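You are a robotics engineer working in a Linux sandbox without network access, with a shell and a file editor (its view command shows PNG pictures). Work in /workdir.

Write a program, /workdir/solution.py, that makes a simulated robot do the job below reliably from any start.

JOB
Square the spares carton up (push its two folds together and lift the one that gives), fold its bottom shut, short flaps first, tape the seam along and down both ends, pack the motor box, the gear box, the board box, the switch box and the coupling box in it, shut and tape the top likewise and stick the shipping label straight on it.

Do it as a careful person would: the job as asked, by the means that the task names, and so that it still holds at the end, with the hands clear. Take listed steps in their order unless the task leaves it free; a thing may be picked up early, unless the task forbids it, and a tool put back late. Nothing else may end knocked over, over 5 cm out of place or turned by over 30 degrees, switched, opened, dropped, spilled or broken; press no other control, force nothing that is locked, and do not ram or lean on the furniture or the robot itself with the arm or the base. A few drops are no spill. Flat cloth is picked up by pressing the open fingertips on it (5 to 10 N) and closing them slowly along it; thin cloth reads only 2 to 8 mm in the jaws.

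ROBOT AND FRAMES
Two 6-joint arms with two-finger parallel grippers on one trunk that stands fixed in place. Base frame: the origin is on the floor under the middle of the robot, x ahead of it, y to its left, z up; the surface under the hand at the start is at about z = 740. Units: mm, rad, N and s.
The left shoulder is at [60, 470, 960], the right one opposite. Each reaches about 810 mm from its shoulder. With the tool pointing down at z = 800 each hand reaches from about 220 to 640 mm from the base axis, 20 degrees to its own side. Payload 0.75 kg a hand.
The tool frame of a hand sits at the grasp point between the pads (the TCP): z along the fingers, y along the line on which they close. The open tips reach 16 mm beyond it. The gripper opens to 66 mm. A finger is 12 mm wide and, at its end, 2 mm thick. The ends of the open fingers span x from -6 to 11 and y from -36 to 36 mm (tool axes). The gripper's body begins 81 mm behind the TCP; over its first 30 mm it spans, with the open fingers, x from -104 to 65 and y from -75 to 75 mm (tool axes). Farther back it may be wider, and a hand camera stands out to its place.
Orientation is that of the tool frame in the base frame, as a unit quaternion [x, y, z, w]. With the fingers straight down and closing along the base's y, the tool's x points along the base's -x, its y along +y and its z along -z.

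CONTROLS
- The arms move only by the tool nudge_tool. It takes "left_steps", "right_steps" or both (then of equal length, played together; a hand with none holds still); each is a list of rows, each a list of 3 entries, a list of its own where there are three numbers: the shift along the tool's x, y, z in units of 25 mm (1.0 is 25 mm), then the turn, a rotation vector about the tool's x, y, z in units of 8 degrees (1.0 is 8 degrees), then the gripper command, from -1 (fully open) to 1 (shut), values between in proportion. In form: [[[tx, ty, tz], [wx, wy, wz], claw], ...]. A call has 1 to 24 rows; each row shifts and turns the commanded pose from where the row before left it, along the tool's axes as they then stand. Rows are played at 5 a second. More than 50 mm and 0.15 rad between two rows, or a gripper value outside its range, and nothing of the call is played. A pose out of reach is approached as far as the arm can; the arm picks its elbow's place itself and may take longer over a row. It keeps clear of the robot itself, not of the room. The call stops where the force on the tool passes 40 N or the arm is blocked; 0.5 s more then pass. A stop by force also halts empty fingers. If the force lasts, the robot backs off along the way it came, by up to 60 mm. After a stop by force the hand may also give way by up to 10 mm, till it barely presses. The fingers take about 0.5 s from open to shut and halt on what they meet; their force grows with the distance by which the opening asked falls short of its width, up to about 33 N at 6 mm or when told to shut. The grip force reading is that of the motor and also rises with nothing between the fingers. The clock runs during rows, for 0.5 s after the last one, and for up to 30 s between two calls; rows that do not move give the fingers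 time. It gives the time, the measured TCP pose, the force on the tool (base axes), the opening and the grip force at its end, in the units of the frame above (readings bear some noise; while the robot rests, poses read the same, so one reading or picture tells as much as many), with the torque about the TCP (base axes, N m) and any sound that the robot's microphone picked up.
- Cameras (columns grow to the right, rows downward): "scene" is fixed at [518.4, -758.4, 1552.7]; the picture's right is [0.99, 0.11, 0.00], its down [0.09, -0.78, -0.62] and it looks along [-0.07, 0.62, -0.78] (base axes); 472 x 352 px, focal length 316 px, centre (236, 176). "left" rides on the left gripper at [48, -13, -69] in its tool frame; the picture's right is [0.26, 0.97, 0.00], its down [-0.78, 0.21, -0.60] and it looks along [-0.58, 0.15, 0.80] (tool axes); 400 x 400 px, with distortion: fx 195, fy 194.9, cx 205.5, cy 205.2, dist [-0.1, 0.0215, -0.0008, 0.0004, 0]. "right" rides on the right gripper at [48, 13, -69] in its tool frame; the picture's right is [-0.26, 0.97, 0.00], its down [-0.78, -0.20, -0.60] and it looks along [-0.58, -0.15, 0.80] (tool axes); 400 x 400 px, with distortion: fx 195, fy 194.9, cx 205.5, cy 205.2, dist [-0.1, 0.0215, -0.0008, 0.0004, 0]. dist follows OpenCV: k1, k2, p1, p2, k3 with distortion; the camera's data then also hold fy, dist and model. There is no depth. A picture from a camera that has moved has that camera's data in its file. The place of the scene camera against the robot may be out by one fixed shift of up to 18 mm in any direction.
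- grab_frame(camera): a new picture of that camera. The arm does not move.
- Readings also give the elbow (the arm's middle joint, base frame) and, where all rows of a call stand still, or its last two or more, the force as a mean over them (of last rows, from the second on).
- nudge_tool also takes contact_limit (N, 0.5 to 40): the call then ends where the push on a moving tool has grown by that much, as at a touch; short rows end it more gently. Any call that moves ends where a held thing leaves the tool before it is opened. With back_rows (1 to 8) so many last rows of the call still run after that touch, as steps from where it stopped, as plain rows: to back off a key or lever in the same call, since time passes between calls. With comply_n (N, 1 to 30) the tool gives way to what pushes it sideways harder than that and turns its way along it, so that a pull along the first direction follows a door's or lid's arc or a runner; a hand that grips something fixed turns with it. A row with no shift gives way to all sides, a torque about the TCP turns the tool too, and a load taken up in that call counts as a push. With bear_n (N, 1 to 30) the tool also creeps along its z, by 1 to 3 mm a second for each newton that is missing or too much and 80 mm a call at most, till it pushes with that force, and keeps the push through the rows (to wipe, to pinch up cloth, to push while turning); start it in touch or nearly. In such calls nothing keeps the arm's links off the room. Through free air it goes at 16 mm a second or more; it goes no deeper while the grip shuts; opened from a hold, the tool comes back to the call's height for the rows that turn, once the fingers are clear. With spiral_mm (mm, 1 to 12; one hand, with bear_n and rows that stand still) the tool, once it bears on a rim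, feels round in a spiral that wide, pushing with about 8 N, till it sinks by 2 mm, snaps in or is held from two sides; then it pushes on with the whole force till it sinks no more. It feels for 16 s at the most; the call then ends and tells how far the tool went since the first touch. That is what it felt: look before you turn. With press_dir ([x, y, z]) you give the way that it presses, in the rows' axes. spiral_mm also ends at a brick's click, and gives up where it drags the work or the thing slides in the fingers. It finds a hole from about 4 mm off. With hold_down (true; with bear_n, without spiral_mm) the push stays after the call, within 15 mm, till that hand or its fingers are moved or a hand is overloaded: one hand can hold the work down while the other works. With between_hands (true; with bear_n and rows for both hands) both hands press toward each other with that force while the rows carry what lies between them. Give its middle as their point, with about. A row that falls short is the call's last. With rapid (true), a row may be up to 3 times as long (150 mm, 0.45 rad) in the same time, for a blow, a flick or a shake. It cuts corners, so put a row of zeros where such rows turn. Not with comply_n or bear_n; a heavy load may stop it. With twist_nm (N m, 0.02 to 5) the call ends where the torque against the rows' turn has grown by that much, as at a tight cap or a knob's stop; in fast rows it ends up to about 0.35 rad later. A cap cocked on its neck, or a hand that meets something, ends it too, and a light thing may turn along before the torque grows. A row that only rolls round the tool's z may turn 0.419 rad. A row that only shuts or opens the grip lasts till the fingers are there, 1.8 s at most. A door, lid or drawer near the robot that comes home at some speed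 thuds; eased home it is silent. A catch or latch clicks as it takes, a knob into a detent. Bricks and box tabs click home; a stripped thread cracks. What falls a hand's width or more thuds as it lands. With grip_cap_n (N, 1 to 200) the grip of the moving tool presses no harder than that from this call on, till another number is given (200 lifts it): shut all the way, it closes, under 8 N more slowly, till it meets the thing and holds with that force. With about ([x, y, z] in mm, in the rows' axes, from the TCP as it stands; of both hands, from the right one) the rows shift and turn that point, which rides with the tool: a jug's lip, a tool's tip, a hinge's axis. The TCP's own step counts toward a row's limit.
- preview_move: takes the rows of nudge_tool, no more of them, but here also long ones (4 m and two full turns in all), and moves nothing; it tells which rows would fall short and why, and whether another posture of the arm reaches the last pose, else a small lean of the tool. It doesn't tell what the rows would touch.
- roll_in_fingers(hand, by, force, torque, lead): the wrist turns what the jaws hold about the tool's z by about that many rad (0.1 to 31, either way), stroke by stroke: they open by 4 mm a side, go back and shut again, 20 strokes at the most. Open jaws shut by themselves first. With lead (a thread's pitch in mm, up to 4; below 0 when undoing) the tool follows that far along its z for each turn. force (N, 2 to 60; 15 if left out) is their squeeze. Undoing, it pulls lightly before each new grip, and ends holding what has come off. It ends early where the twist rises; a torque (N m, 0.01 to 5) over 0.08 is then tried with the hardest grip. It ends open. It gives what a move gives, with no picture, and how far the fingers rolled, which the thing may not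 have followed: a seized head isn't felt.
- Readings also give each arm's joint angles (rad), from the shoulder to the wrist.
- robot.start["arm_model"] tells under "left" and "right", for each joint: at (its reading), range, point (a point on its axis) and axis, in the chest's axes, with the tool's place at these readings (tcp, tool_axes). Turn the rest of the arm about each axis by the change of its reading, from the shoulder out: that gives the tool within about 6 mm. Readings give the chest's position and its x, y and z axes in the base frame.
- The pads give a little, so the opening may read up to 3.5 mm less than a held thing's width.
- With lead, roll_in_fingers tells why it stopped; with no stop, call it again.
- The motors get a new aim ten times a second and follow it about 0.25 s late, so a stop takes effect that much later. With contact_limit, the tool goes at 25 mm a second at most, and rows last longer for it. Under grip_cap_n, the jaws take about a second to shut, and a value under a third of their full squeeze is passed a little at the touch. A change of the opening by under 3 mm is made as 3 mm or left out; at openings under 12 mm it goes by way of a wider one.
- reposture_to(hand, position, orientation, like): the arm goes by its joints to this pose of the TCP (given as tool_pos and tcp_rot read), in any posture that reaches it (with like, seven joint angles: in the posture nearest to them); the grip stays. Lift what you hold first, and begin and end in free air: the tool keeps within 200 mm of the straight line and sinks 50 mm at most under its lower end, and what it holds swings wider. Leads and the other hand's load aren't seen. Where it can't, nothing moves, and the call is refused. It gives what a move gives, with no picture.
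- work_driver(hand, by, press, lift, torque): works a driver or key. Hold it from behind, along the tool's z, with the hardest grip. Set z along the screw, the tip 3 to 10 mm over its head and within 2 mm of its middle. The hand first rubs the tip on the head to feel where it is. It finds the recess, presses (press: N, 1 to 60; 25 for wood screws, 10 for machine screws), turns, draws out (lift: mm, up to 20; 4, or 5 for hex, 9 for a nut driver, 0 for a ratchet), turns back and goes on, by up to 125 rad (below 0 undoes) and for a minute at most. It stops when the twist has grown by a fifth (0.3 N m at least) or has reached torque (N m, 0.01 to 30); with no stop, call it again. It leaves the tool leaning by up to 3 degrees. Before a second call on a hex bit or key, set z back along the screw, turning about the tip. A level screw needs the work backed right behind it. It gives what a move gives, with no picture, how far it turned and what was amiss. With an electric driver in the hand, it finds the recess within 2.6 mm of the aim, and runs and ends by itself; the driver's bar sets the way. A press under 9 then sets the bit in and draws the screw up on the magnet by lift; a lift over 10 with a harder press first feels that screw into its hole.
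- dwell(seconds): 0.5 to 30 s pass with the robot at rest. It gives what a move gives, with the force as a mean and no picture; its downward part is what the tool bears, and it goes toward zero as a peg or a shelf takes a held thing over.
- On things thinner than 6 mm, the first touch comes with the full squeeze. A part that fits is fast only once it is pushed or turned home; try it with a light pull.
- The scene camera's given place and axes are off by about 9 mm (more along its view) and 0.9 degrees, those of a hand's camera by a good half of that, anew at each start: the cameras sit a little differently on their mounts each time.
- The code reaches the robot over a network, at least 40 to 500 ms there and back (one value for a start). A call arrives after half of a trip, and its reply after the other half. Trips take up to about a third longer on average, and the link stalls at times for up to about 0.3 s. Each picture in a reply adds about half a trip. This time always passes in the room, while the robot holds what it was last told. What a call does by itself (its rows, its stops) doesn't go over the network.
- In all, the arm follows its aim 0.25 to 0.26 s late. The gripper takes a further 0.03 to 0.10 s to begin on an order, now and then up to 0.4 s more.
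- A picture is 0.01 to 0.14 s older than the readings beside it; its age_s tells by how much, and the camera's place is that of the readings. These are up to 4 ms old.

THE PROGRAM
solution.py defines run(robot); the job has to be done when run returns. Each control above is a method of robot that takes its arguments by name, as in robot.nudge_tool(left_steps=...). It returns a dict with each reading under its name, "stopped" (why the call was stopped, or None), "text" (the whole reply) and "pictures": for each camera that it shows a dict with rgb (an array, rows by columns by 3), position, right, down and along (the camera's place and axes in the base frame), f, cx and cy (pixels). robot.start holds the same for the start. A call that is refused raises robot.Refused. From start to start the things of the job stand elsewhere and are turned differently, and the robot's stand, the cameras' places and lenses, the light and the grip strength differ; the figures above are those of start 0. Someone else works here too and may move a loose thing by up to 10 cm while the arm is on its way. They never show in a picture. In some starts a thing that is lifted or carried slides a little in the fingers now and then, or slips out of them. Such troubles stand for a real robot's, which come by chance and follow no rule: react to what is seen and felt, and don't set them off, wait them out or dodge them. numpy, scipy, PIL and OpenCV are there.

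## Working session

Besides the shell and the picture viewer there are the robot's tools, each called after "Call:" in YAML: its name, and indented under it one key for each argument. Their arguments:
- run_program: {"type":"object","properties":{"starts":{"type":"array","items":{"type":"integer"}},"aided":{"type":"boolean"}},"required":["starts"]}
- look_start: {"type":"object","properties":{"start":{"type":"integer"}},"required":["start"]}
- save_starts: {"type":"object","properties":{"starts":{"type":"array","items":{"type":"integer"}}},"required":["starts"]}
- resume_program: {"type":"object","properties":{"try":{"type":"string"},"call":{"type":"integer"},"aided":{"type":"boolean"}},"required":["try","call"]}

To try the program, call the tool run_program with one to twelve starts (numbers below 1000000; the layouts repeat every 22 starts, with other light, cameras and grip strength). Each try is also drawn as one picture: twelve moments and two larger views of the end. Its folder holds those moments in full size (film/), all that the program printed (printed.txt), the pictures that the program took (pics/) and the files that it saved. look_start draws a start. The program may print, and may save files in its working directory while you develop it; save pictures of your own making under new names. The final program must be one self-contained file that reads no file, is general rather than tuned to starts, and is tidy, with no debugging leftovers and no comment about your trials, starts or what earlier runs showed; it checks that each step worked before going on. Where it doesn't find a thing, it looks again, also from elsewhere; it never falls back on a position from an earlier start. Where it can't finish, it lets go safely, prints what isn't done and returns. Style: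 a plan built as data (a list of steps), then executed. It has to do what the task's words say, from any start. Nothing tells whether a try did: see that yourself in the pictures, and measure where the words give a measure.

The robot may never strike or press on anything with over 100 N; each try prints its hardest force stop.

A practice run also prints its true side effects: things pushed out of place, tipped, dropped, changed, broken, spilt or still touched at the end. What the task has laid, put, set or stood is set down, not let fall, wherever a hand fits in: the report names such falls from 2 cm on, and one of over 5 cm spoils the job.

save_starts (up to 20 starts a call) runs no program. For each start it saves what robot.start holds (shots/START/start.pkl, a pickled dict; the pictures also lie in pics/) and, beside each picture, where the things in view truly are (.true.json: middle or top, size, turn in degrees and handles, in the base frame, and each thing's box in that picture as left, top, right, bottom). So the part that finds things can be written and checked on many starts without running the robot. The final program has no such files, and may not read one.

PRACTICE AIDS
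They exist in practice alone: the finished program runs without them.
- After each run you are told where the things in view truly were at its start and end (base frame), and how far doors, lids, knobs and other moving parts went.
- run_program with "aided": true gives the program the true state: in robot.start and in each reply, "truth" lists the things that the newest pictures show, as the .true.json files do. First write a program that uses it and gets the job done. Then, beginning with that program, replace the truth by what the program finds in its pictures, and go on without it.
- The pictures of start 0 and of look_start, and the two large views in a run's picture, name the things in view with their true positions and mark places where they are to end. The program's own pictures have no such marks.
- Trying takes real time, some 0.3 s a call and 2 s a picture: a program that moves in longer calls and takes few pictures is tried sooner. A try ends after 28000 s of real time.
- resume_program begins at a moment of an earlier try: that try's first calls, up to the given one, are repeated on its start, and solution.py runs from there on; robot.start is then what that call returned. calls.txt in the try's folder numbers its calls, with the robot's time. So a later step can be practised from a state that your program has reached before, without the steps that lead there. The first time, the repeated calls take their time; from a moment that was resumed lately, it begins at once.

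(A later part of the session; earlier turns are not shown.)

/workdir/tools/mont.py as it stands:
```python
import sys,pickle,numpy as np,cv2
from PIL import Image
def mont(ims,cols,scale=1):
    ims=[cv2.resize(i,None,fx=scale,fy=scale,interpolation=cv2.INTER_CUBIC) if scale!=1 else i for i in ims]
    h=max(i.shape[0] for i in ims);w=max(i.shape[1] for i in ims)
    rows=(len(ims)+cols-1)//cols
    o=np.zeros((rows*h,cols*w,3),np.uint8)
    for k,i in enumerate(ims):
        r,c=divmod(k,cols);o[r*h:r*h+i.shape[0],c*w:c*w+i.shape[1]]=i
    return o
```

View /workdir/v/a.png

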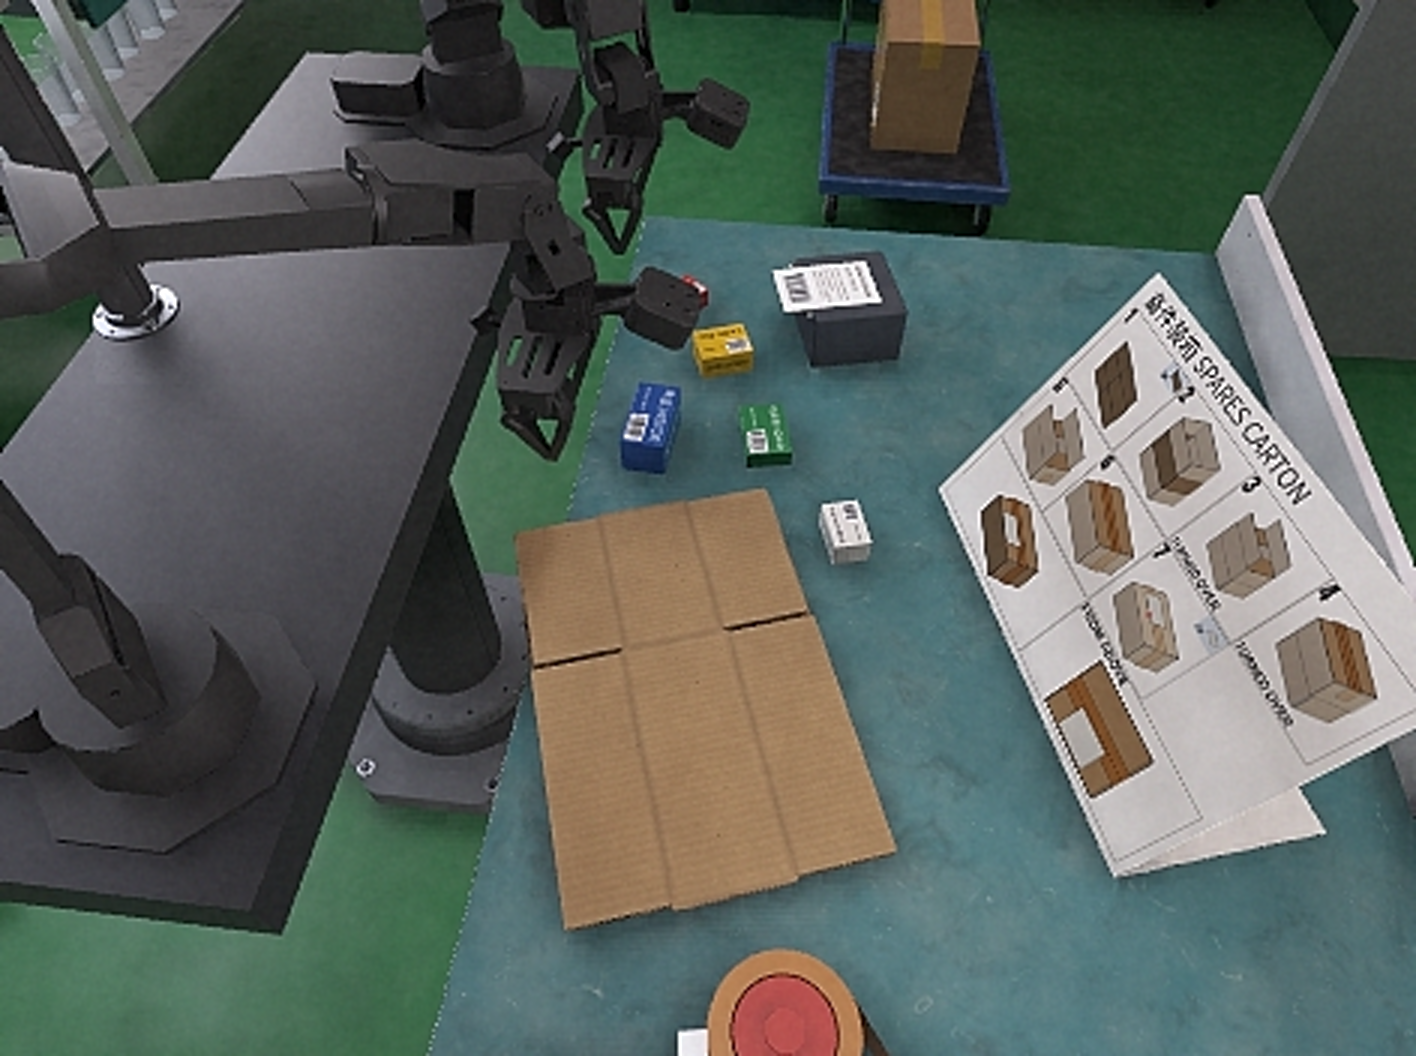

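View /workdir/v/b.png

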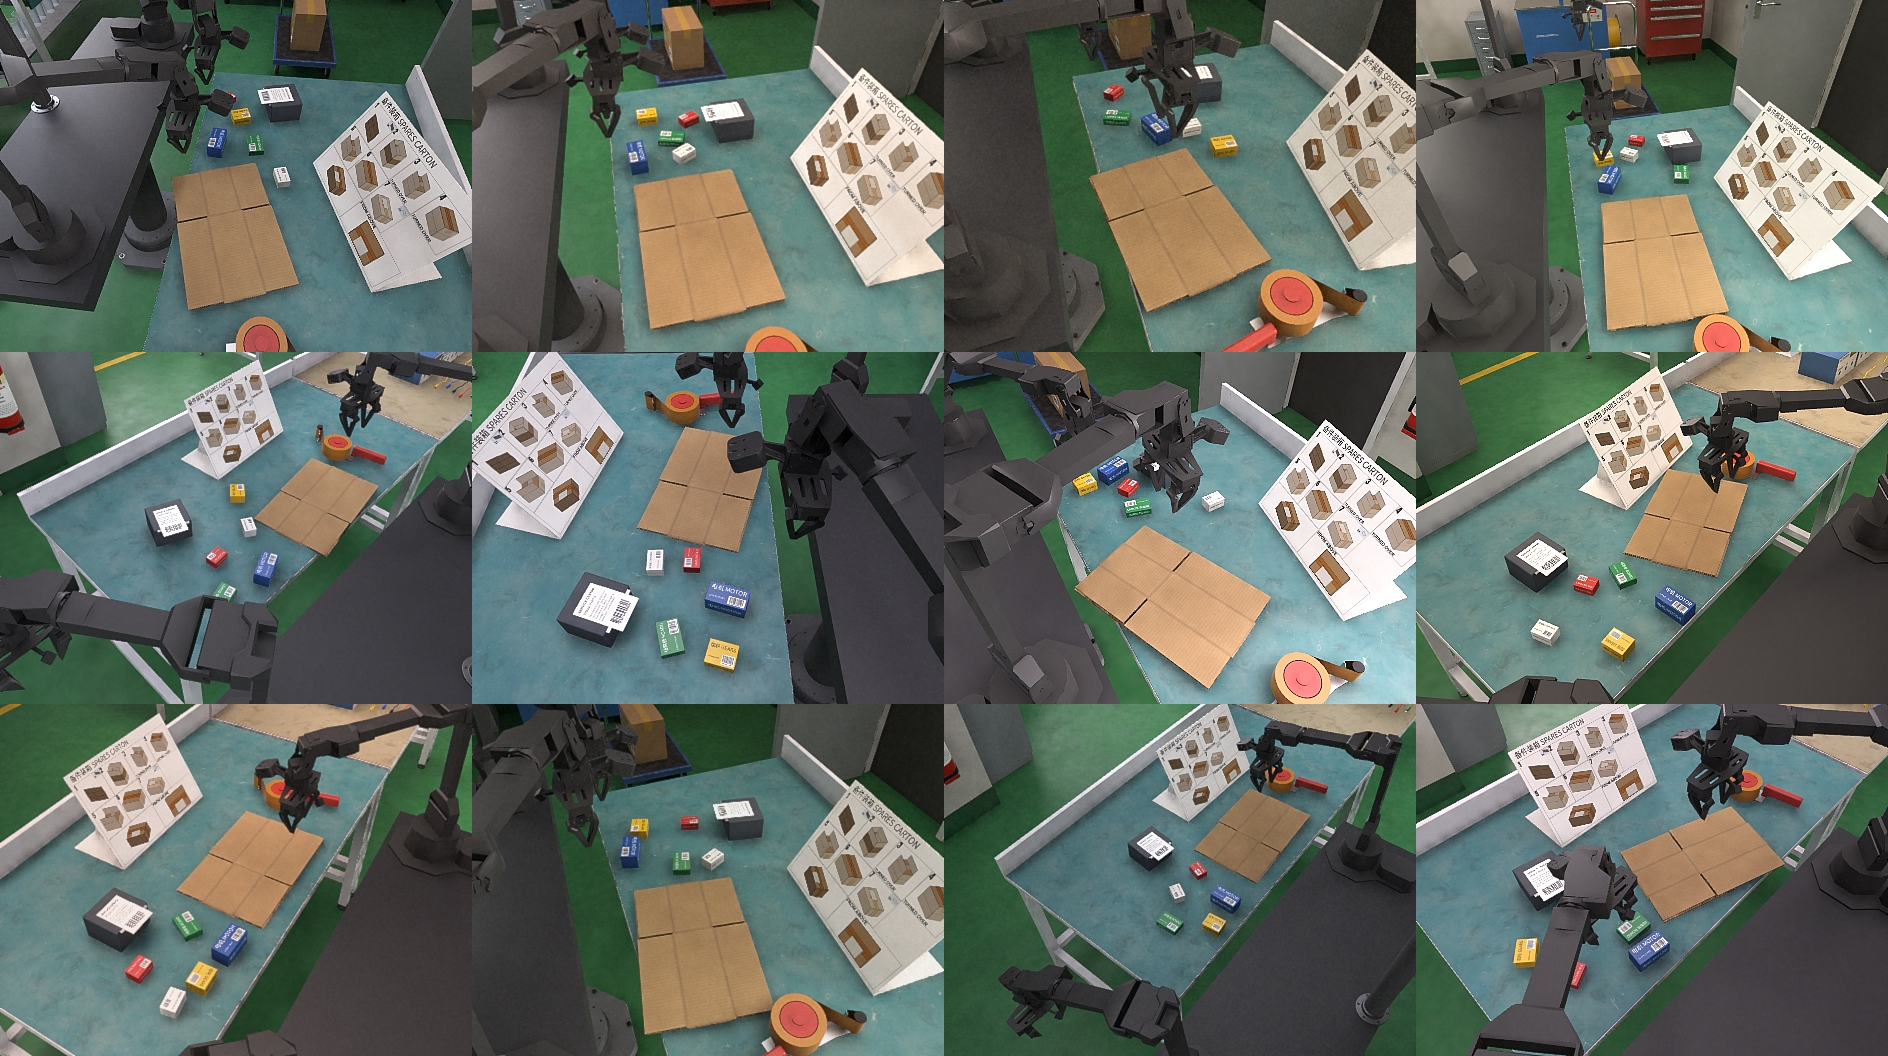

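```bash
cd /workdir; python3 - <<'E'
import json,pickle
names={}
for i in range(23):
    T={}
    for c in ['scene','right','left']:
        d=json.load(open(f'shots/{i}/pics/000_{c}.true.json'))
        for t in d['things']:
            T[t['name']]=t
            names.setdefault(t['name'],(i,t))
    s=pickle.load(open(f'shots/{i}/start.pkl','rb'))
    def f(n):
        t=T.get(n)
        return '-' if t is None else f"{t['centre']} {t.get('yaw')} {t.get('size')}"
    print(i,'C',f('spares carton'),'| in',T.get('spares carton inside',{}).get('size'),'| G',f('tape gun'),'| F',f('label feeder'))
    print('    cam',s['pictures']['scene']['position'],round(s['pictures']['scene']['f']),'chest',s['chest position'],s['chest axes'][0],'sh',s['arm_model']['left']['point'][1],s['arm_model']['right']['point'][1],'L',s['left_tool_pos'],'R',s['right_tool_pos'])
for n,(i,t) in names.items(): print(i,t)
E
```

```text
0 C [420.0, -255.0, 742.0] -71.0 [240.0, 101.0, 4.0] | in [228.0, 158.0] | G - | F [582.0, 169.0, 777.0] -75.0 [120.0, 118.0, 75.0]
    cam [ 518.4 -758.4 1552.7] 316 chest [0.2, 0.2, 960.0] [1.0, 0.0004, 0.0] sh [60.0, 470.0, 0.0] [60.0, -470.0, 0.0] L [351.4, 24.1, 985.8] R [342.1, -238.9, 976.3]
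1 C - | in [228.0, 158.0] | G - | F -
    cam [ 389.8 -757.2 1463.3] 377 chest [0.0, 0.1, 960.0] [1.0, 0.0, 0.0] sh [60.0, 470.0, 0.0] [60.0, -470.0, 0.0] L [329.2, 128.7, 981.9] R [335.9, -107.4, 1029.9]
2 C [418.0, -255.0, 742.0] -84.0 [240.0, 101.0, 4.0] | in [228.0, 158.0] | G - | F -
    cam [ 259.5 -894.9 1435. ] 391 chest [-0.1, -0.1, 960.0] [1.0, 0.0, 0.0] sh [60.0, 470.0, 0.0] [60.0, -470.0, 0.0] L [348.9, 54.1, 984.9] R [412.3, -390.9, 1048.3]
3 C - | in [228.0, 158.0] | G - | F -
    cam [ 299.  -874.3 1438.3] 329 chest [0.4, 0.1, 960.1] [1.0, 0.0, 0.0] sh [60.0, 470.0, 0.0] [60.0, -470.0, 0.0] L [376.9, 646.4, 1033.0] R [344.5, -236.0, 1024.4]
4 C - | in [228.0, 158.0] | G - | F -
    cam [ -60.9  651.5 1700. ] 407 chest [0.0, 0.2, 960.0] [1.0, 0.0, 0.0] sh [60.0, 470.0, 0.0] [60.0, -470.0, 0.0] L [366.2, 665.7, 1060.5] R [368.4, -286.3, 1081.9]
5 C [447.0, -242.0, 742.0] -106.0 [240.0, 101.0, 4.0] | in [228.0, 158.0] | G - | F -
    cam [ 400.8  410.6 1551.1] 383 chest [0.0, 0.1, 959.9] [1.0, 0.0004, 0.0] sh [60.0, 470.0, 0.0] [60.0, -470.0, 0.0] L [284.1, 54.7, 1080.5] R [368.1, -291.2, 1012.1]
6 C [366.0, -274.0, 742.0] -68.0 [240.0, 101.0, 4.0] | in [228.0, 158.0] | G - | F [610.0, 64.0, 777.0] -76.0 [120.0, 118.0, 75.0]
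    cam [ 154.8 -787.2 1545. ] 373 chest [0.0, -0.0, 959.8] [1.0, 0.0, 0.0] sh [60.0, 470.0, 0.0] [60.0, -470.0, 0.0] L [351.0, 19.5, 951.1] R [408.3, -325.9, 1050.7]
7 C [500.0, -209.0, 742.0] -68.0 [240.0, 101.0, 4.0] | in [228.0, 158.0] | G - | F -
    cam [-125.1  589.9 1749.8] 484 chest [-0.1, -0.1, 959.9] [1.0, 0.0, 0.0] sh [60.0, 470.0, 0.0] [60.0, -470.0, 0.0] L [355.6, 679.4, 1018.9] R [370.2, -193.3, 1026.3]
8 C [490.0, -175.0, 742.0] -90.0 [240.0, 101.0, 4.0] | in [228.0, 158.0] | G - | F -
    cam [  23.2  651.7 1703.5] 484 chest [-0.2, -0.1, 960.0] [1.0, 0.0, 0.0] sh [60.0, 470.0, 0.0] [60.0, -470.0, 0.0] L [342.2, 698.5, 1041.8] R [354.8, -219.9, 990.2]
9 C - | in [228.0, 158.0] | G - | F -
    cam [ 275.  -718.9 1520.8] 386 chest [-0.2, -0.1, 960.0] [1.0, 0.0, 0.0] sh [60.0, 470.0, 0.0] [60.0, -470.0, 0.0] L [325.1, 139.1, 1004.6] R [267.0, -111.1, 1073.3]
10 C - | in [228.0, 158.0] | G - | F -
    cam [-136.8  693.7 2057. ] 468 chest [0.1, -0.0, 960.1] [1.0, 0.0, 0.0] sh [60.0, 470.0, 0.0] [60.0, -470.0, 0.0] L [405.2, 574.3, 942.1] R [424.2, -425.1, 1002.2]
11 C [445.0, -220.0, 742.0] -108.0 [240.0, 101.0, 4.0] | in [228.0, 158.0] | G - | F [658.0, 81.0, 777.0] -98.0 [120.0, 118.0, 75.0]
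    cam [  32.2  292.4 1598. ] 378 chest [0.1, -0.2, 960.0] [1.0, 0.0, 0.0] sh [60.0, 470.0, 0.0] [60.0, -470.0, 0.0] L [333.6, 117.4, 979.0] R [357.4, -216.1, 1057.8]
12 C [479.0, -377.0, 742.0] -70.0 [240.0, 101.0, 4.0] | in [228.0, 158.0] | G - | F [567.0, -40.0, 777.0] -78.0 [120.0, 118.0, 75.0]
    cam [   3.8 -847.9 1536.2] 373 chest [-0.1, -0.0, 960.1] [1.0, 0.0, 0.0] sh [60.0, 470.0, 0.0] [60.0, -470.0, 0.0] L [285.9, -28.2, 952.7] R [301.3, -405.4, 1086.1]
13 C - | in [228.0, 158.0] | G - | F -
    cam [ -221.1 -1177.6  2047. ] 484 chest [-0.1, -0.1, 960.0] [1.0, 0.0, 0.0] sh [60.0, 470.0, 0.0] [60.0, -470.0, 0.0] L [288.2, 8.2, 1038.5] R [376.6, -382.0, 1010.6]
14 C [414.0, -289.0, 742.0] -78.0 [240.0, 101.0, 4.0] | in [228.0, 158.0] | G - | F -
    cam [ 293.2  587.4 1386.7] 414 chest [0.0, -0.1, 959.9] [1.0, 0.0, 0.0] sh [60.0, 470.0, 0.0] [60.0, -470.0, 0.0] L [287.3, 34.4, 1080.8] R [338.4, -287.4, 1003.2]
15 C [361.0, -123.0, 742.0] -69.0 [240.0, 101.0, 4.0] | in [228.0, 158.0] | G - | F -
    cam [ -17.5  318.9 1572.2] 460 chest [0.1, -0.2, 960.1] [1.0, 0.0004, 0.0] sh [60.0, 470.0, 0.0] [60.0, -470.0, 0.0] L [336.0, 107.0, 983.8] R [320.8, -147.6, 1006.4]
16 C - | in [228.0, 158.0] | G - | F -
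    cam [ 517.3 -884.7 1861.4] 484 chest [0.2, -0.1, 959.9] [1.0, 0.0, 0.0] sh [60.0, 470.0, 0.0] [60.0, -470.0, 0.0] L [332.4, 120.9, 1034.0] R [367.8, -197.3, 984.4]
17 C [452.0, -308.0, 742.0] -72.0 [240.0, 101.0, 4.0] | in [228.0, 158.0] | G - | F -
    cam [ 430.9 -972.6 1519.5] 380 chest [-0.1, -0.0, 960.0] [1.0, 0.0, 0.0] sh [60.0, 470.0, 0.0] [60.0, -470.0, 0.0] L [351.2, 25.8, 951.4] R [368.9, -375.5, 1065.2]
18 C [447.0, -268.0, 742.0] -82.0 [240.0, 101.0, 4.0] | in [228.0, 158.0] | G - | F -
    cam [ 251.9  781.5 1678.3] 484 chest [0.0, 0.1, 960.0] [1.0, 0.0004, 0.0] sh [60.0, 470.0, 0.0] [60.0, -470.0, 0.0] L [385.5, 624.7, 942.4] R [338.8, -244.6, 1052.5]
19 C [345.0, -236.0, 742.0] -78.0 [240.0, 101.0, 4.0] | in [228.0, 158.0] | G - | F -
    cam [ 370.7 -911.2 1453.9] 401 chest [0.2, 0.0, 960.2] [1.0, 0.0004, 0.0] sh [60.0, 470.0, 0.0] [60.0, -470.0, 0.0] L [346.2, 69.3, 1020.3] R [327.8, -312.9, 1049.3]
20 C [383.0, -243.0, 742.0] -78.0 [240.0, 101.0, 4.0] | in [228.0, 158.0] | G - | F -
    cam [  246.3 -1118.2  1706.6] 484 chest [-0.1, -0.1, 960.0] [1.0, 0.0, 0.0] sh [60.0, 470.0, 0.0] [60.0, -470.0, 0.0] L [348.5, 54.4, 1012.7] R [348.6, -230.0, 1080.1]
21 C [520.0, -334.0, 742.0] -109.0 [240.0, 101.0, 4.0] | in [228.0, 158.0] | G - | F [661.0, -61.0, 777.0] -73.0 [120.0, 118.0, 75.0]
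    cam [ 292.9 -901.6 1530.7] 427 chest [0.1, -0.1, 960.0] [1.0, 0.0, 0.0] sh [60.0, 470.0, 0.0] [60.0, -470.0, 0.0] L [350.8, 34.6, 951.0] R [376.2, -357.1, 1056.0]
22 C [420.0, -255.0, 742.0] -71.0 [240.0, 101.0, 4.0] | in [228.0, 158.0] | G - | F [582.0, 169.0, 777.0] -75.0 [120.0, 118.0, 75.0]
    cam [-145.2  130.2 1452.6] 431 chest [0.1, -0.0, 959.8] [1.0, 0.0, 0.0] sh [60.0, 470.0, 0.0] [60.0, -470.0, 0.0] L [350.0, 34.0, 951.4] R [430.8, -375.5, 1006.1]
0 {'name': 'spares carton', 'centre': [420.0, -255.0, 742.0], 'size': [240.0, 101.0, 4.0], 'yaw': -71.0, 'tilt': 0, 'foot_top_z': [740.0, 743.0]}
0 {'name': 'motor box', 'centre': [376.0, -40.0, 763.0], 'size': [92.0, 48.0, 46.0], 'yaw': -94.0, 'tilt': 0, 'foot_top_z': [740.0, 786.0], 'box': [207, 127, 227, 158]}
0 {'name': 'spares carton inside', 'top': [378.0, -269.0, 828.0], 'size': [228.0, 158.0], 'yaw': -71.0}
0 {'name': 'gear box', 'centre': [441.0, 102.0, 756.0], 'size': [62.0, 50.0, 32.0], 'yaw': 21.0, 'tilt': 0, 'foot_top_z': [740.0, 772.0], 'box': [231, 108, 251, 126]}
0 {'name': 'board box', 'centre': [501.0, -26.0, 751.0], 'size': [75.0, 50.0, 22.0], 'yaw': -78.0, 'tilt': 0, 'foot_top_z': [740.0, 762.0], 'box': [246, 134, 264, 156]}
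0 {'name': 'switch box', 'centre': [379.0, 196.0, 753.0], 'size': [56.0, 40.0, 26.0], 'yaw': 48.0, 'tilt': 0, 'foot_top_z': [740.0, 766.0]}
0 {'name': 'coupling box', 'centre': [593.0, -156.0, 755.0], 'size': [56.0, 38.0, 30.0], 'yaw': 106.0, 'tilt': 0, 'foot_top_z': [740.0, 770.0], 'box': [273, 167, 290, 188]}
0 {'name': 'shipping label', 'centre': [557.0, 163.0, 815.0], 'size': [76.0, 114.0, 0.0], 'yaw': -75.0, 'tilt': 0, 'foot_top_z': [814.0, 816.0], 'box': [258, 87, 294, 104]}
0 {'name': 'spares carton left bottom flap', 'centre': [323.0, -251.0, 749.0], 'handles': [[300.0, -289.0, 750.0]], 'moves': 'turns', 'axis': [0.33, -0.94, 0.03], 'pivot': [364.0, -237.0, 749.0], 'now': 0.0, 'shut_open': [90.0, 0.0], 'box': [172, 173, 208, 222]}
0 {'name': 'spares carton left wall', 'centre': [408.0, -221.0, 749.0], 'moves': 'turns', 'axis': [-0.94, -0.33, 0.0], 'pivot': [436.0, -302.0, 750.0], 'now': 2.0, 'shut_open': [90.0, 0.0], 'box': [199, 167, 241, 216]}
0 {'name': 'spares carton front bottom flap', 'centre': [331.0, -286.0, 742.0], 'handles': [[285.0, -261.0, 742.0]], 'moves': 'turns', 'axis': [-0.33, 0.94, 0.0], 'pivot': [372.0, -271.0, 742.0], 'now': 0.0, 'shut_open': [90.0, 0.0], 'box': [171, 178, 207, 224]}
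0 {'name': 'spares carton left top flap', 'centre': [493.0, -192.0, 749.0], 'handles': [[526.0, -180.0, 749.0]], 'moves': 'turns', 'axis': [-0.33, 0.94, -0.03], 'pivot': [452.0, -206.0, 749.0], 'now': 0.0, 'shut_open': [90.0, 0.0], 'box': [229, 163, 269, 210]}
0 {'name': 'spares carton front top flap', 'centre': [508.0, -223.0, 742.0], 'handles': [[541.0, -212.0, 742.0]], 'moves': 'turns', 'axis': [0.33, -0.94, 0.0], 'pivot': [467.0, -238.0, 742.0], 'now': 0.0, 'shut_open': [90.0, 0.0], 'box': [242, 163, 270, 211]}
0 {'name': 'spares carton back bottom flap', 'centre': [388.0, -446.0, 752.0], 'handles': [[368.0, -494.0, 752.0]], 'moves': 'turns', 'axis': [0.33, -0.94, 0.0], 'pivot': [428.0, -432.0, 752.0], 'now': 0.0, 'shut_open': [90.0, 0.0], 'box': [177, 218, 224, 310]}
0 {'name': 'spares carton back wall', 'centre': [476.0, -415.0, 752.0], 'moves': 'turns', 'axis': [-0.94, -0.33, 0.0], 'pivot': [516.0, -528.0, 750.0], 'now': 178.0, 'shut_open': [90.0, 0.0], 'box': [207, 210, 266, 303]}
0 {'name': 'label feeder', 'centre': [582.0, 169.0, 777.0], 'size': [120.0, 118.0, 75.0], 'yaw': -75.0, 'tilt': 0, 'foot_top_z': [740.0, 815.0], 'box': [263, 84, 303, 123]}
1 {'name': 'spares carton right bottom flap', 'centre': [400.0, -330.0, 745.0], 'handles': [[365.0, -303.0, 744.0]], 'moves': 'turns', 'axis': [0.0, 1.0, -0.03], 'pivot': [443.0, -330.0, 745.0], 'now': -0.0, 'shut_open': [90.0, 0.0], 'box': [181, 320, 222, 330]}
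1 {'name': 'spares carton right wall', 'centre': [490.0, -330.0, 745.0], 'moves': 'turns', 'axis': [-1.0, 0.0, 0.0], 'pivot': [490.0, -245.0, 743.0], 'now': 2.0, 'shut_open': [90.0, 0.0], 'box': [225, 311, 271, 322]}
2 {'name': 'spares carton back top flap', 'centre': [528.0, -415.0, 752.0], 'handles': [[563.0, -411.0, 752.0]], 'moves': 'turns', 'axis': [-0.1, 1.0, 0.0], 'pivot': [485.0, -419.0, 752.0], 'now': 0.0, 'shut_open': [90.0, 0.0], 'box': [241, 186, 328, 275]}
2 {'name': 'spares carton right top flap', 'centre': [528.0, -450.0, 745.0], 'handles': [[563.0, -447.0, 745.0]], 'moves': 'turns', 'axis': [0.1, -0.99, 0.03], 'pivot': [485.0, -454.0, 745.0], 'now': -0.0, 'shut_open': [90.0, 0.0], 'box': [292, 261, 326, 276]}
10 {'name': 'leaflet', 'centre': [767.0, -541.0, 873.0], 'size': [420.0, 193.0, 265.0], 'yaw': -91.0, 'tilt': 0, 'foot_top_z': [740.0, 1005.0], 'box': [208, 0, 306, 118]}
13 {'name': 'red tape gun', 'centre': [424.0, -696.0, 769.0], 'size': [307.0, 125.0, 58.0], 'yaw': 10.0, 'tilt': 0, 'foot_top_z': [740.0, 798.0], 'handles': [[335.0, -729.0, 769.0]], 'box': [298, 258, 380, 326]}
```

Call:
look_start:
  start: 2

```text
time: 0.0
left_tool_pos: [348.9, 54.1, 984.9]
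left_tcp_rot: [0.002, 1.0, 0.01, -0.007]
left_contact_force: [0.3, -0.8, 0.9]
left_torque: [0.05, 0.0, 0.03]
left_finger_gap: 65.9
left_grasp_force: 0.1
left_joint angles: [0.963, 0.565, 0.0, 0.995, 0.0, 1.606, 0.958]
left_elbow: [180.1, 297.2, 1180.9]
right_tool_pos: [412.3, -390.9, 1048.3]
right_tcp_rot: [-0.001, 1.0, -0.002, -0.01]
right_contact_force: [-0.1, -0.2, -0.2]
right_torque: [0.0, 0.03, -0.02]
right_finger_gap: 65.9
right_grasp_force: 0.1
right_joint angles: [0.22, 0.019, 0.0, 1.587, 0.0, 1.555, 0.218]
right_elbow: [124.0, -456.0, 1259.1]
chest position: [-0.1, -0.1, 960.0]
chest axes: [[1.0, 0.0, 0.0], [0.0, 1.0, 0.0], [0.0, 0.0, 1.0]]
pictures: runs/003_start2/pics/000_scene.png, runs/003_start2/pics/000_right.png, runs/003_start2/pics/000_left.png
```

View /workdir/runs/003_start2/pics/000_scene.png

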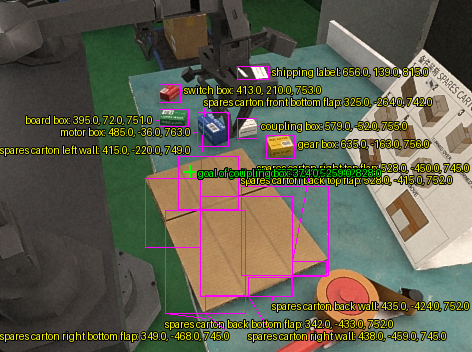

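```bash
cd /workdir; python3 - <<'E'
import sys;sys.path.insert(0,'tools')
from mont import *
S=[pickle.load(open(f'shots/{i}/start.pkl','rb')) for i in range(40)]
Image.fromarray(mont([s['pictures']['scene']['rgb'] for s in S[12:24]],4,1)).save('v/c.png')
Image.fromarray(mont([s['pictures']['right']['rgb'] for s in S[:15]],5,1)).save('v/b.png')
E
```

```text
(no output)
```

View /workdir/v/c.png

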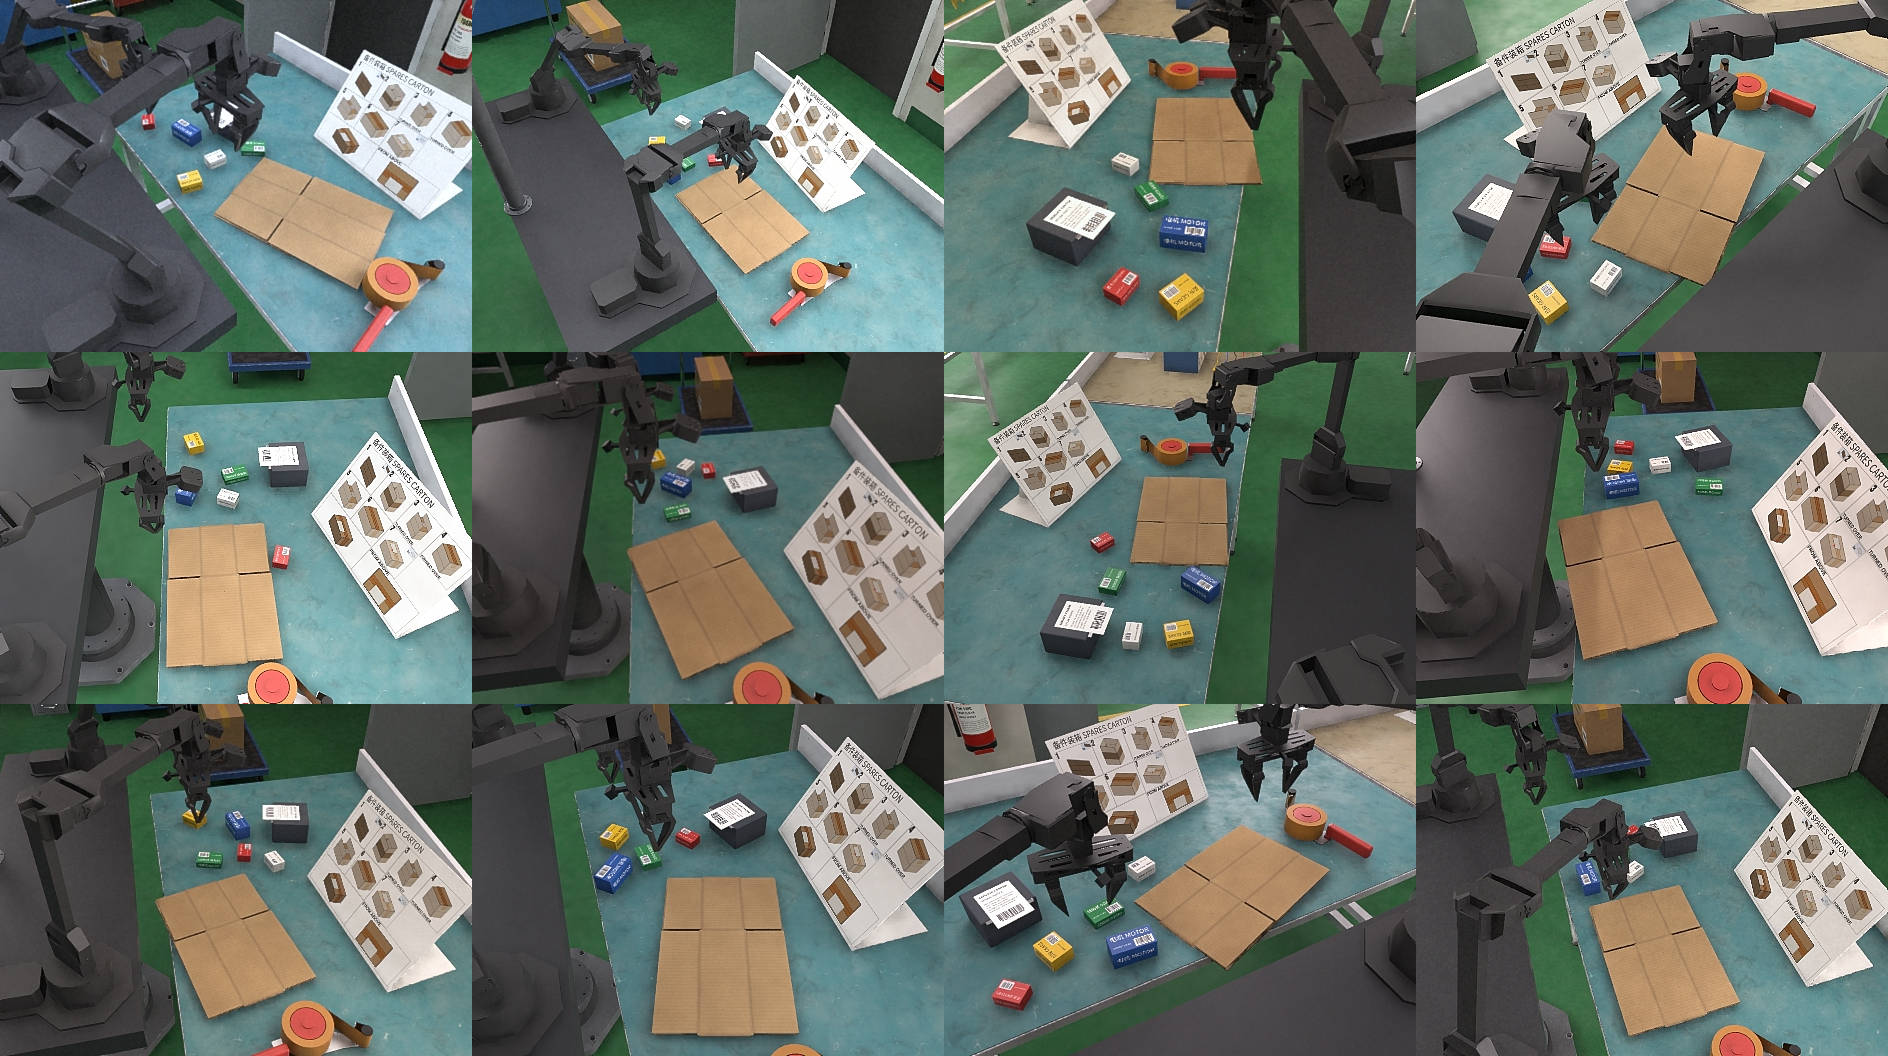

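```bash
cd /workdir; cat > solution.py <<'E'
import numpy as np, time, json
from scipy.spatial.transform import Rotation as Rot
np.set_printoptions(precision=1,suppress=True,linewidth=200)
def unit(v):
    v=np.array(v,float);return v/np.linalg.norm(v)
def frame(z,y):
    z=unit(z);y=np.array(y,float);y=unit(y-z*(y@z));return np.column_stack([np.cross(y,z),y,z])
class R:
    def __init__(s,robot):
        s.r=robot;s.last=robot.start
        s.cmd={h:s.pose(h) for h in('left','right')}
    def pose(s,h):
        return np.array(s.last[h+'_tool_pos'],float),Rot.from_quat(s.last[h+'_tcp_rot']).as_matrix()
    def go(s,h,p,M,g=-1,v=40,w=0.14,**kw):
        p0,M0=s.cmd[h];p=np.array(p,float)
        rv=Rot.from_matrix(M0.T@M).as_rotvec()
        n=int(max(1,np.ceil(np.linalg.norm(p-p0)/v),np.ceil(np.linalg.norm(rv)/w)))
        rows=[];Mk=M0
        for k in range(n):
            rows.append([list(Mk.T@(p-p0)/n/25),list(rv/n/np.radians(8)),g]);Mk=Mk@Rot.from_rotvec(rv/n).as_matrix()
        for i in range(0,n,24):
            t=time.time()
            s.last=s.r.nudge_tool(**{h+'_steps':rows[i:i+24]},**kw)
            q,Q=s.pose(h)
            print(h,'cmd',p,'got',q,'drot',np.degrees(Rot.from_matrix(Q@M.T).as_rotvec()),'F',s.last[h+'_contact_force'],s.last['stopped'],list(s.last['pictures']),'t',s.last['time'],'real',round(time.time()-t,1))
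        s.cmd[h]=(p,M)
def run(robot):
    print(robot.start.keys())
    for t in robot.start.get('truth',[]):print(t)
    r=R(robot)
    D=frame([0,0,-1],[0,1,0])
    r.go('right',[400,-300,1000],D)
    print(r.last['text'])
    print(r.last.keys())
    for k in range(3):r.go('right',[400,-300,1000],D)
    r.go('right',[500,-400,1000],frame([0.3,0,-1],[0,1,0]))
    t=time.time();x=robot.grab_frame(camera='right');print(time.time()-t,x.keys(),x['text'])
    r.go('right',[620,-330,960],frame([0.4,0,-1],[0,1,0]))
    x=robot.grab_frame(camera='right')
    r.go('right',[620,-480,960],frame([0.4,0,-1],[0,1,0]))
    x=robot.grab_frame(camera='right')
    r.go('right',[450,-680,950],frame([-0.3,0,-1],[0,1,0]))
    x=robot.grab_frame(camera='right')
    for t in x.get('truth',[]):print(t)
    x=robot.grab_frame(camera='scene')
E
```

```text
(no output)
```

Call:
run_program:
  starts: [0]
  aided: true

```text
start 0: the program ran to its end; ended at 14 s after 13 calls; force stops 0; side effects: none; picture: runs/004_start0/film.png
truly, at the start (base frame, mm): spares carton middle [420.0, -255.0, 742.0], turned -71.0 degrees; motor box middle [376.0, -40.0, 763.0], turned -94.0 degrees; spares carton inside top [378.0, -269.0, 828.0], turned -71.0 degrees; gear box middle [441.0, 102.0, 756.0], turned 21.0 degrees; board box middle [501.0, -26.0, 751.0], turned -78.0 degrees; switch box middle [379.0, 196.0, 753.0], turned 48.0 degrees; coupling box middle [593.0, -156.0, 755.0], turned 106.0 degrees; shipping label middle [557.0, 163.0, 815.0], turned -75.0 degrees; spares carton left bottom flap middle [323.0, -251.0, 749.0], turned to 0.0 degrees (shut 90.0, open 0.0); spares carton left wall middle [408.0, -221.0, 749.0], turned to 2.0 degrees (shut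 90.0, open 0.0); spares carton front bottom flap middle [331.0, -286.0, 742.0], turned to 0.0 degrees (shut 90.0, open 0.0); spares carton left top flap middle [493.0, -192.0, 749.0], turned to 0.0 degrees (shut 90.0, open 0.0); spares carton front top flap middle [508.0, -223.0, 742.0], turned to 0.0 degrees (shut 90.0, open 0.0); spares carton back bottom flap middle [388.0, -446.0, 752.0], turned to 0.0 degrees (shut 90.0, open 0.0); spares carton back wall middle [476.0, -415.0, 752.0], turned to 178.0 degrees (shut 90.0, open 0.0); label feeder middle [582.0, 169.0, 777.0], turned -75.0 degrees
truly, at the end (base frame, mm): spares carton middle [420.0, -255.0, 742.0], turned -71.0 degrees; motor box middle [376.0, -40.0, 763.0], turned -94.0 degrees; spares carton inside top [378.0, -269.0, 828.0], turned -71.0 degrees; gear box middle [441.0, 102.0, 756.0], turned 21.0 degrees; board box middle [501.0, -26.0, 751.0], turned -78.0 degrees; switch box middle [379.0, 196.0, 753.0], turned 48.0 degrees; coupling box middle [593.0, -156.0, 755.0], turned 106.0 degrees; shipping label middle [557.0, 163.0, 815.0], turned -75.0 degrees; red tape gun middle [524.0, -646.0, 769.0], turned 10.0 degrees; spares carton right bottom flap middle [403.0, -478.0, 745.0], turned to -0.0 degrees (shut 90.0, open 0.0); spares carton back bottom flap middle [388.0, -446.0, 752.0], turned to 0.0 degrees (shut 90.0, open 0.0); spares carton back wall middle [476.0, -415.0, 752.0], turned to 178.0 degrees (shut 90.0, open 0.0); label feeder middle [582.0, 169.0, 777.0], turned -75.0 degrees; spares carton left wall middle [408.0, -221.0, 749.0], turned to 2.0 degrees (shut 90.0, open 0.0); spares carton left top flap middle [493.0, -192.0, 749.0], turned to 0.0 degrees (shut 90.0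, open 0.0); spares carton left bottom flap middle [323.0, -251.0, 749.0], turned to 0.0 degrees (shut 90.0, open 0.0)
truly, parts that move: spares carton left bottom flap turns from 90 (shut) to 0 (open) degrees: 0 at the start, 0 to 0 on the way, 0 at the end; spares carton left wall turns from 90 (shut) to 0 (open) degrees: 2 at the start, 2 to 2 on the way, 2 at the end; spares carton front bottom flap turns from 90 (shut) to 0 (open) degrees: 0 at the start, 0 to 0 on the way, 0 at the end; spares carton left top flap turns from 90 (shut) to 0 (open) degrees: 0 at the start, 0 to 0 on the way, 0 at the end; spares carton front top flap turns from 90 (shut) to 0 (open) degrees: 0 at the start, 0 to 0 on the way, 0 at the end; spares carton back bottom flap turns from 90 (shut) to 0 (open) degrees: 0 at the start, 0 to 0 on the way, 0 at the end; spares carton back wall turns from 90 (shut) to 0 (open) degrees: 178 at the start, 178 to 178 on the way, 178 at the end; spares carton back top flap turns from 90 (shut) to 0 (open) degrees: 0 at the start, 0 to 0 on the way, 0 at the end
.0, 48.0, 46.0], 'yaw': -94.0, 'tilt': 0, 'foot_top_z': [740.0, 786.0]}
{'name': 'spares carton inside', 'top': [378.0, -269.0, 828.0], 'size': [228.0, 158.0], 'yaw': -71.0}
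{'name': 'gear box', 'centre': [441.0, 102.0, 756.0], 'size': [62.0, 50.0, 32.0], 'yaw': 21.0, 'tilt': 0, 'foot_top_z': [740.0, 772.0]}
{'name': 'board box', 'centre': [501.0, -26.0, 751.0], 'size': [75.0, 50.0, 22.0], 'yaw': -78.0, 'tilt': 0, 'foot_top_z': [740.0, 762.0]}
{'name': 'switch box', 'centre': [379.0, 196.0, 753.0], 'size': [56.0, 40.0, 26.0], 'yaw': 48.0, 'tilt': 0, 'foot_top_z': [740.0, 766.0]}
{'name': 'coupling box', 'centre': [593.0, -156.0, 755.0], 'size': [56.0, 38.0, 30.0], 'yaw': 106.0, 'tilt': 0, 'foot_top_z': [740.0, 770.0]}
{'name': 'shipping label', 'centre': [557.0, 163.0, 815.0], 'size': [76.0, 114.0, 0.0], 'yaw': -75.0, 'tilt': 0, 'foot_top_z': [814.0, 816.0]}
{'name': 'red tape gun', 'centre': [524.0, -646.0, 769.0], 'size': [307.0, 125.0, 58.0], 'yaw': 10.0, 'tilt': 0, 'foot_top_z': [740.0, 798.0], 'handles': [[435.0, -679.0, 769.0]]}
{'name': 'spares carton right bottom flap', 'centre': [403.0, -478.0, 745.0], 'handles': [[361.0, -464.0, 744.0]], 'moves': 'turns', 'axis': [-0.33, 0.94, -0.03], 'pivot': [444.0, -464.0, 745.0], 'now': -0.0, 'shut_open': [90.0, 0.0]}
{'name': 'spares carton back bottom flap', 'centre': [388.0, -446.0, 752.0], 'handles': [[368.0, -494.0, 752.0]], 'moves': 'turns', 'axis': [0.33, -0.94, 0.0], 'pivot': [428.0, -432.0, 752.0], 'now': 0.0, 'shut_open': [90.0, 0.0]}
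{'name': 'spares carton back wall', 'centre': [476.0, -415.0, 752.0], 'moves': 'turns', 'axis': [-0.94, -0.33, 0.0], 'pivot': [516.0, -528.0, 750.0], 'now': 178.0, 'shut_open': [90.0, 0.0]}
{'name': 'label feeder', 'centre': [582.0, 169.0, 777.0], 'size': [120.0, 118.0, 75.0], 'yaw': -75.0, 'tilt': 0, 'foot_top_z': [740.0, 815.0]}
{'name': 'spares carton left wall', 'centre': [408.0, -221.0, 749.0], 'moves': 'turns', 'axis': [-0.94, -0.33, 0.0], 'pivot': [436.0, -302.0, 750.0], 'now': 2.0, 'shut_open': [90.0, 0.0]}
{'name': 'spares carton left top flap', 'centre': [493.0, -192.0, 749.0], 'handles': [[526.0, -180.0, 749.0]], 'moves': 'turns', 'axis': [-0.33, 0.94, -0.03], 'pivot': [452.0, -206.0, 749.0], 'now': 0.0, 'shut_open': [90.0, 0.0]}
{'name': 'spares carton left bottom flap', 'centre': [323.0, -251.0, 749.0], 'handles': [[300.0, -289.0, 750.0]], 'moves': 'turns', 'axis': [0.33, -0.94, 0.03], 'pivot': [364.0, -237.0, 749.0], 'now': 0.0, 'shut_open': [90.0, 0.0]}
```

```bash
cd /workdir; ls -R runs/004_start0; cat runs/004_start0/calls.txt | cut -c1-200; grep -v "^{'name" runs/004_start0/printed.txt
```

```text
runs/004_start0:
calls.txt
film
film.png
pics
printed.txt
solution.py

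runs/004_start0/film:
00_0s.png
01_0s.png
02_6s.png
03_6s.png
04_6s.png
05_13s.png
06_13s.png
07_14s.png
08_14s.png
09_14s.png
10_14s.png
11_14s.png

runs/004_start0/pics:
000_left.json
000_left.png
000_right.json
000_right.png
000_scene.json
000_scene.png
007_right.json
007_right.png
009_right.json
009_right.png
011_right.json
011_right.png
014_right.json
014_right.png
015_scene.json
015_scene.png
1 1.3 s nudge_tool
2 2.3 s nudge_tool
3 3.3 s nudge_tool
4 4.3 s nudge_tool
5 6.2 s nudge_tool
6 6.5 s grab_frame
7 8.2 s nudge_tool
8 8.6 s grab_frame
9 10.3 s nudge_tool
10 10.7 s grab_frame
11 13.1 s nudge_tool
12 13.4 s grab_frame
13 13.8 s grab_frame
dict_keys(['stopped', 'text', 'time', 'left_tool_pos', 'left_tcp_rot', 'left_contact_force', 'left_torque', 'left_finger_gap', 'left_grasp_force', 'left_joint angles', 'left_elbow', 'right_tool_pos', 'right_tcp_rot', 'right_contact_force', 'right_torque', 'right_finger_gap', 'right_grasp_force', 'right_joint angles', 'right_elbow', 'chest position', 'chest axes', 'truth', 'pictures', 'arm_model'])
right cmd [ 400. -300. 1000.] got [ 397.  -299.9  999.3] drot [-0.2  0.3 -0.3] F [-8.2, -3.6, -2.8] None [] t 1.3 real 0.9
time: 1.3
left_tool_pos: [351.0, 23.9, 985.8]
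left_tcp_rot: [0.003, 1.0, 0.011, -0.008]
left_contact_force: [-1.9, 2.2, -0.8]
left_torque: [0.03, -0.09, 0.04]
left_finger_gap: 66.1
left_grasp_force: 0.1
left_joint angles: [0.991, 0.707, 0.0, 0.745, 0.003, 1.717, 0.984]
left_elbow: [191.1, 269.1, 1150.2]
right_tool_pos: [397.0, -299.9, 999.3]
right_tcp_rot: [0.003, 1.0, -0.002, -0.003]
right_contact_force: [-8.2, -3.6, -2.8]
right_torque: [0.04, -0.04, -0.13]
right_finger_gap: 66.1
right_grasp_force: 0.0
right_joint angles: [0.468, 0.082, 0.0, 1.674, 0.0, 1.393, 0.473]
right_elbow: [134.9, -432.1, 1254.1]
right joints allow a turn about the tool's z of: [2.443, -3.491]
chest position: [0.2, 0.2, 960.0]
chest axes: [[1.0, 0.0, 0.0], [0.0, 1.0, 0.0], [0.0, 0.0, 1.0]]
dict_keys(['stopped', 'text', 'time', 'left_tool_pos', 'left_tcp_rot', 'left_contact_force', 'left_torque', 'left_finger_gap', 'left_grasp_force', 'left_joint angles', 'left_elbow', 'right_tool_pos', 'right_tcp_rot', 'right_contact_force', 'right_torque', 'right_finger_gap', 'right_grasp_force', 'right_joint angles', 'right_elbow', "right joints allow a turn about the tool's z of", 'chest position', 'chest axes', 'truth', 'pictures'])
right cmd [ 400. -300. 1000.] got [ 397.4 -299.8  999.6] drot [-0.2  0.3 -0.2] F [-8.6, -4.2, -3.4] None [] t 2.3 real 0.7
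right cmd [ 400. -300. 1000.] got [ 397.6 -299.9  999.8] drot [-0.2  0.3 -0.2] F [-8.6, -3.0, -2.8] None [] t 3.3 real 0.6
right cmd [ 400. -300. 1000.] got [ 397.7 -299.9  999.9] drot [-0.2  0.2 -0.2] F [-7.8, -3.2, -2.6] None [] t 4.3 real 0.6
right cmd [ 500. -400. 1000.] got [ 495.5 -400.6  999.2] drot [ 0.6  0.8 -0.4] F [-9.5, -0.5, -1.4] None [] t 6.2 real 1.1
1.371941089630127 dict_keys(['stopped', 'text', 'taken', 'truth', 'pictures']) taken
right cmd [ 620. -330.  960.] got [ 616.3 -333.5  958.7] drot [0.3 0.9 0.2] F [-12.9, -3.9, -2.6] None [] t 8.2 real 1.2
right cmd [ 620. -480.  960.] got [ 620.7 -480.2  949.7] drot [ 0.6  1.5 -0.5] F [15.7, -0.9, 0.6] None [] t 10.3 real 1.4
right cmd [ 450. -680.  950.] got [ 450.2 -677.4  947.2] drot [ 1.4 -0.3 -0.2] F [-11.8, 6.6, -2.3] None [] t 13.1 real 1.7
```

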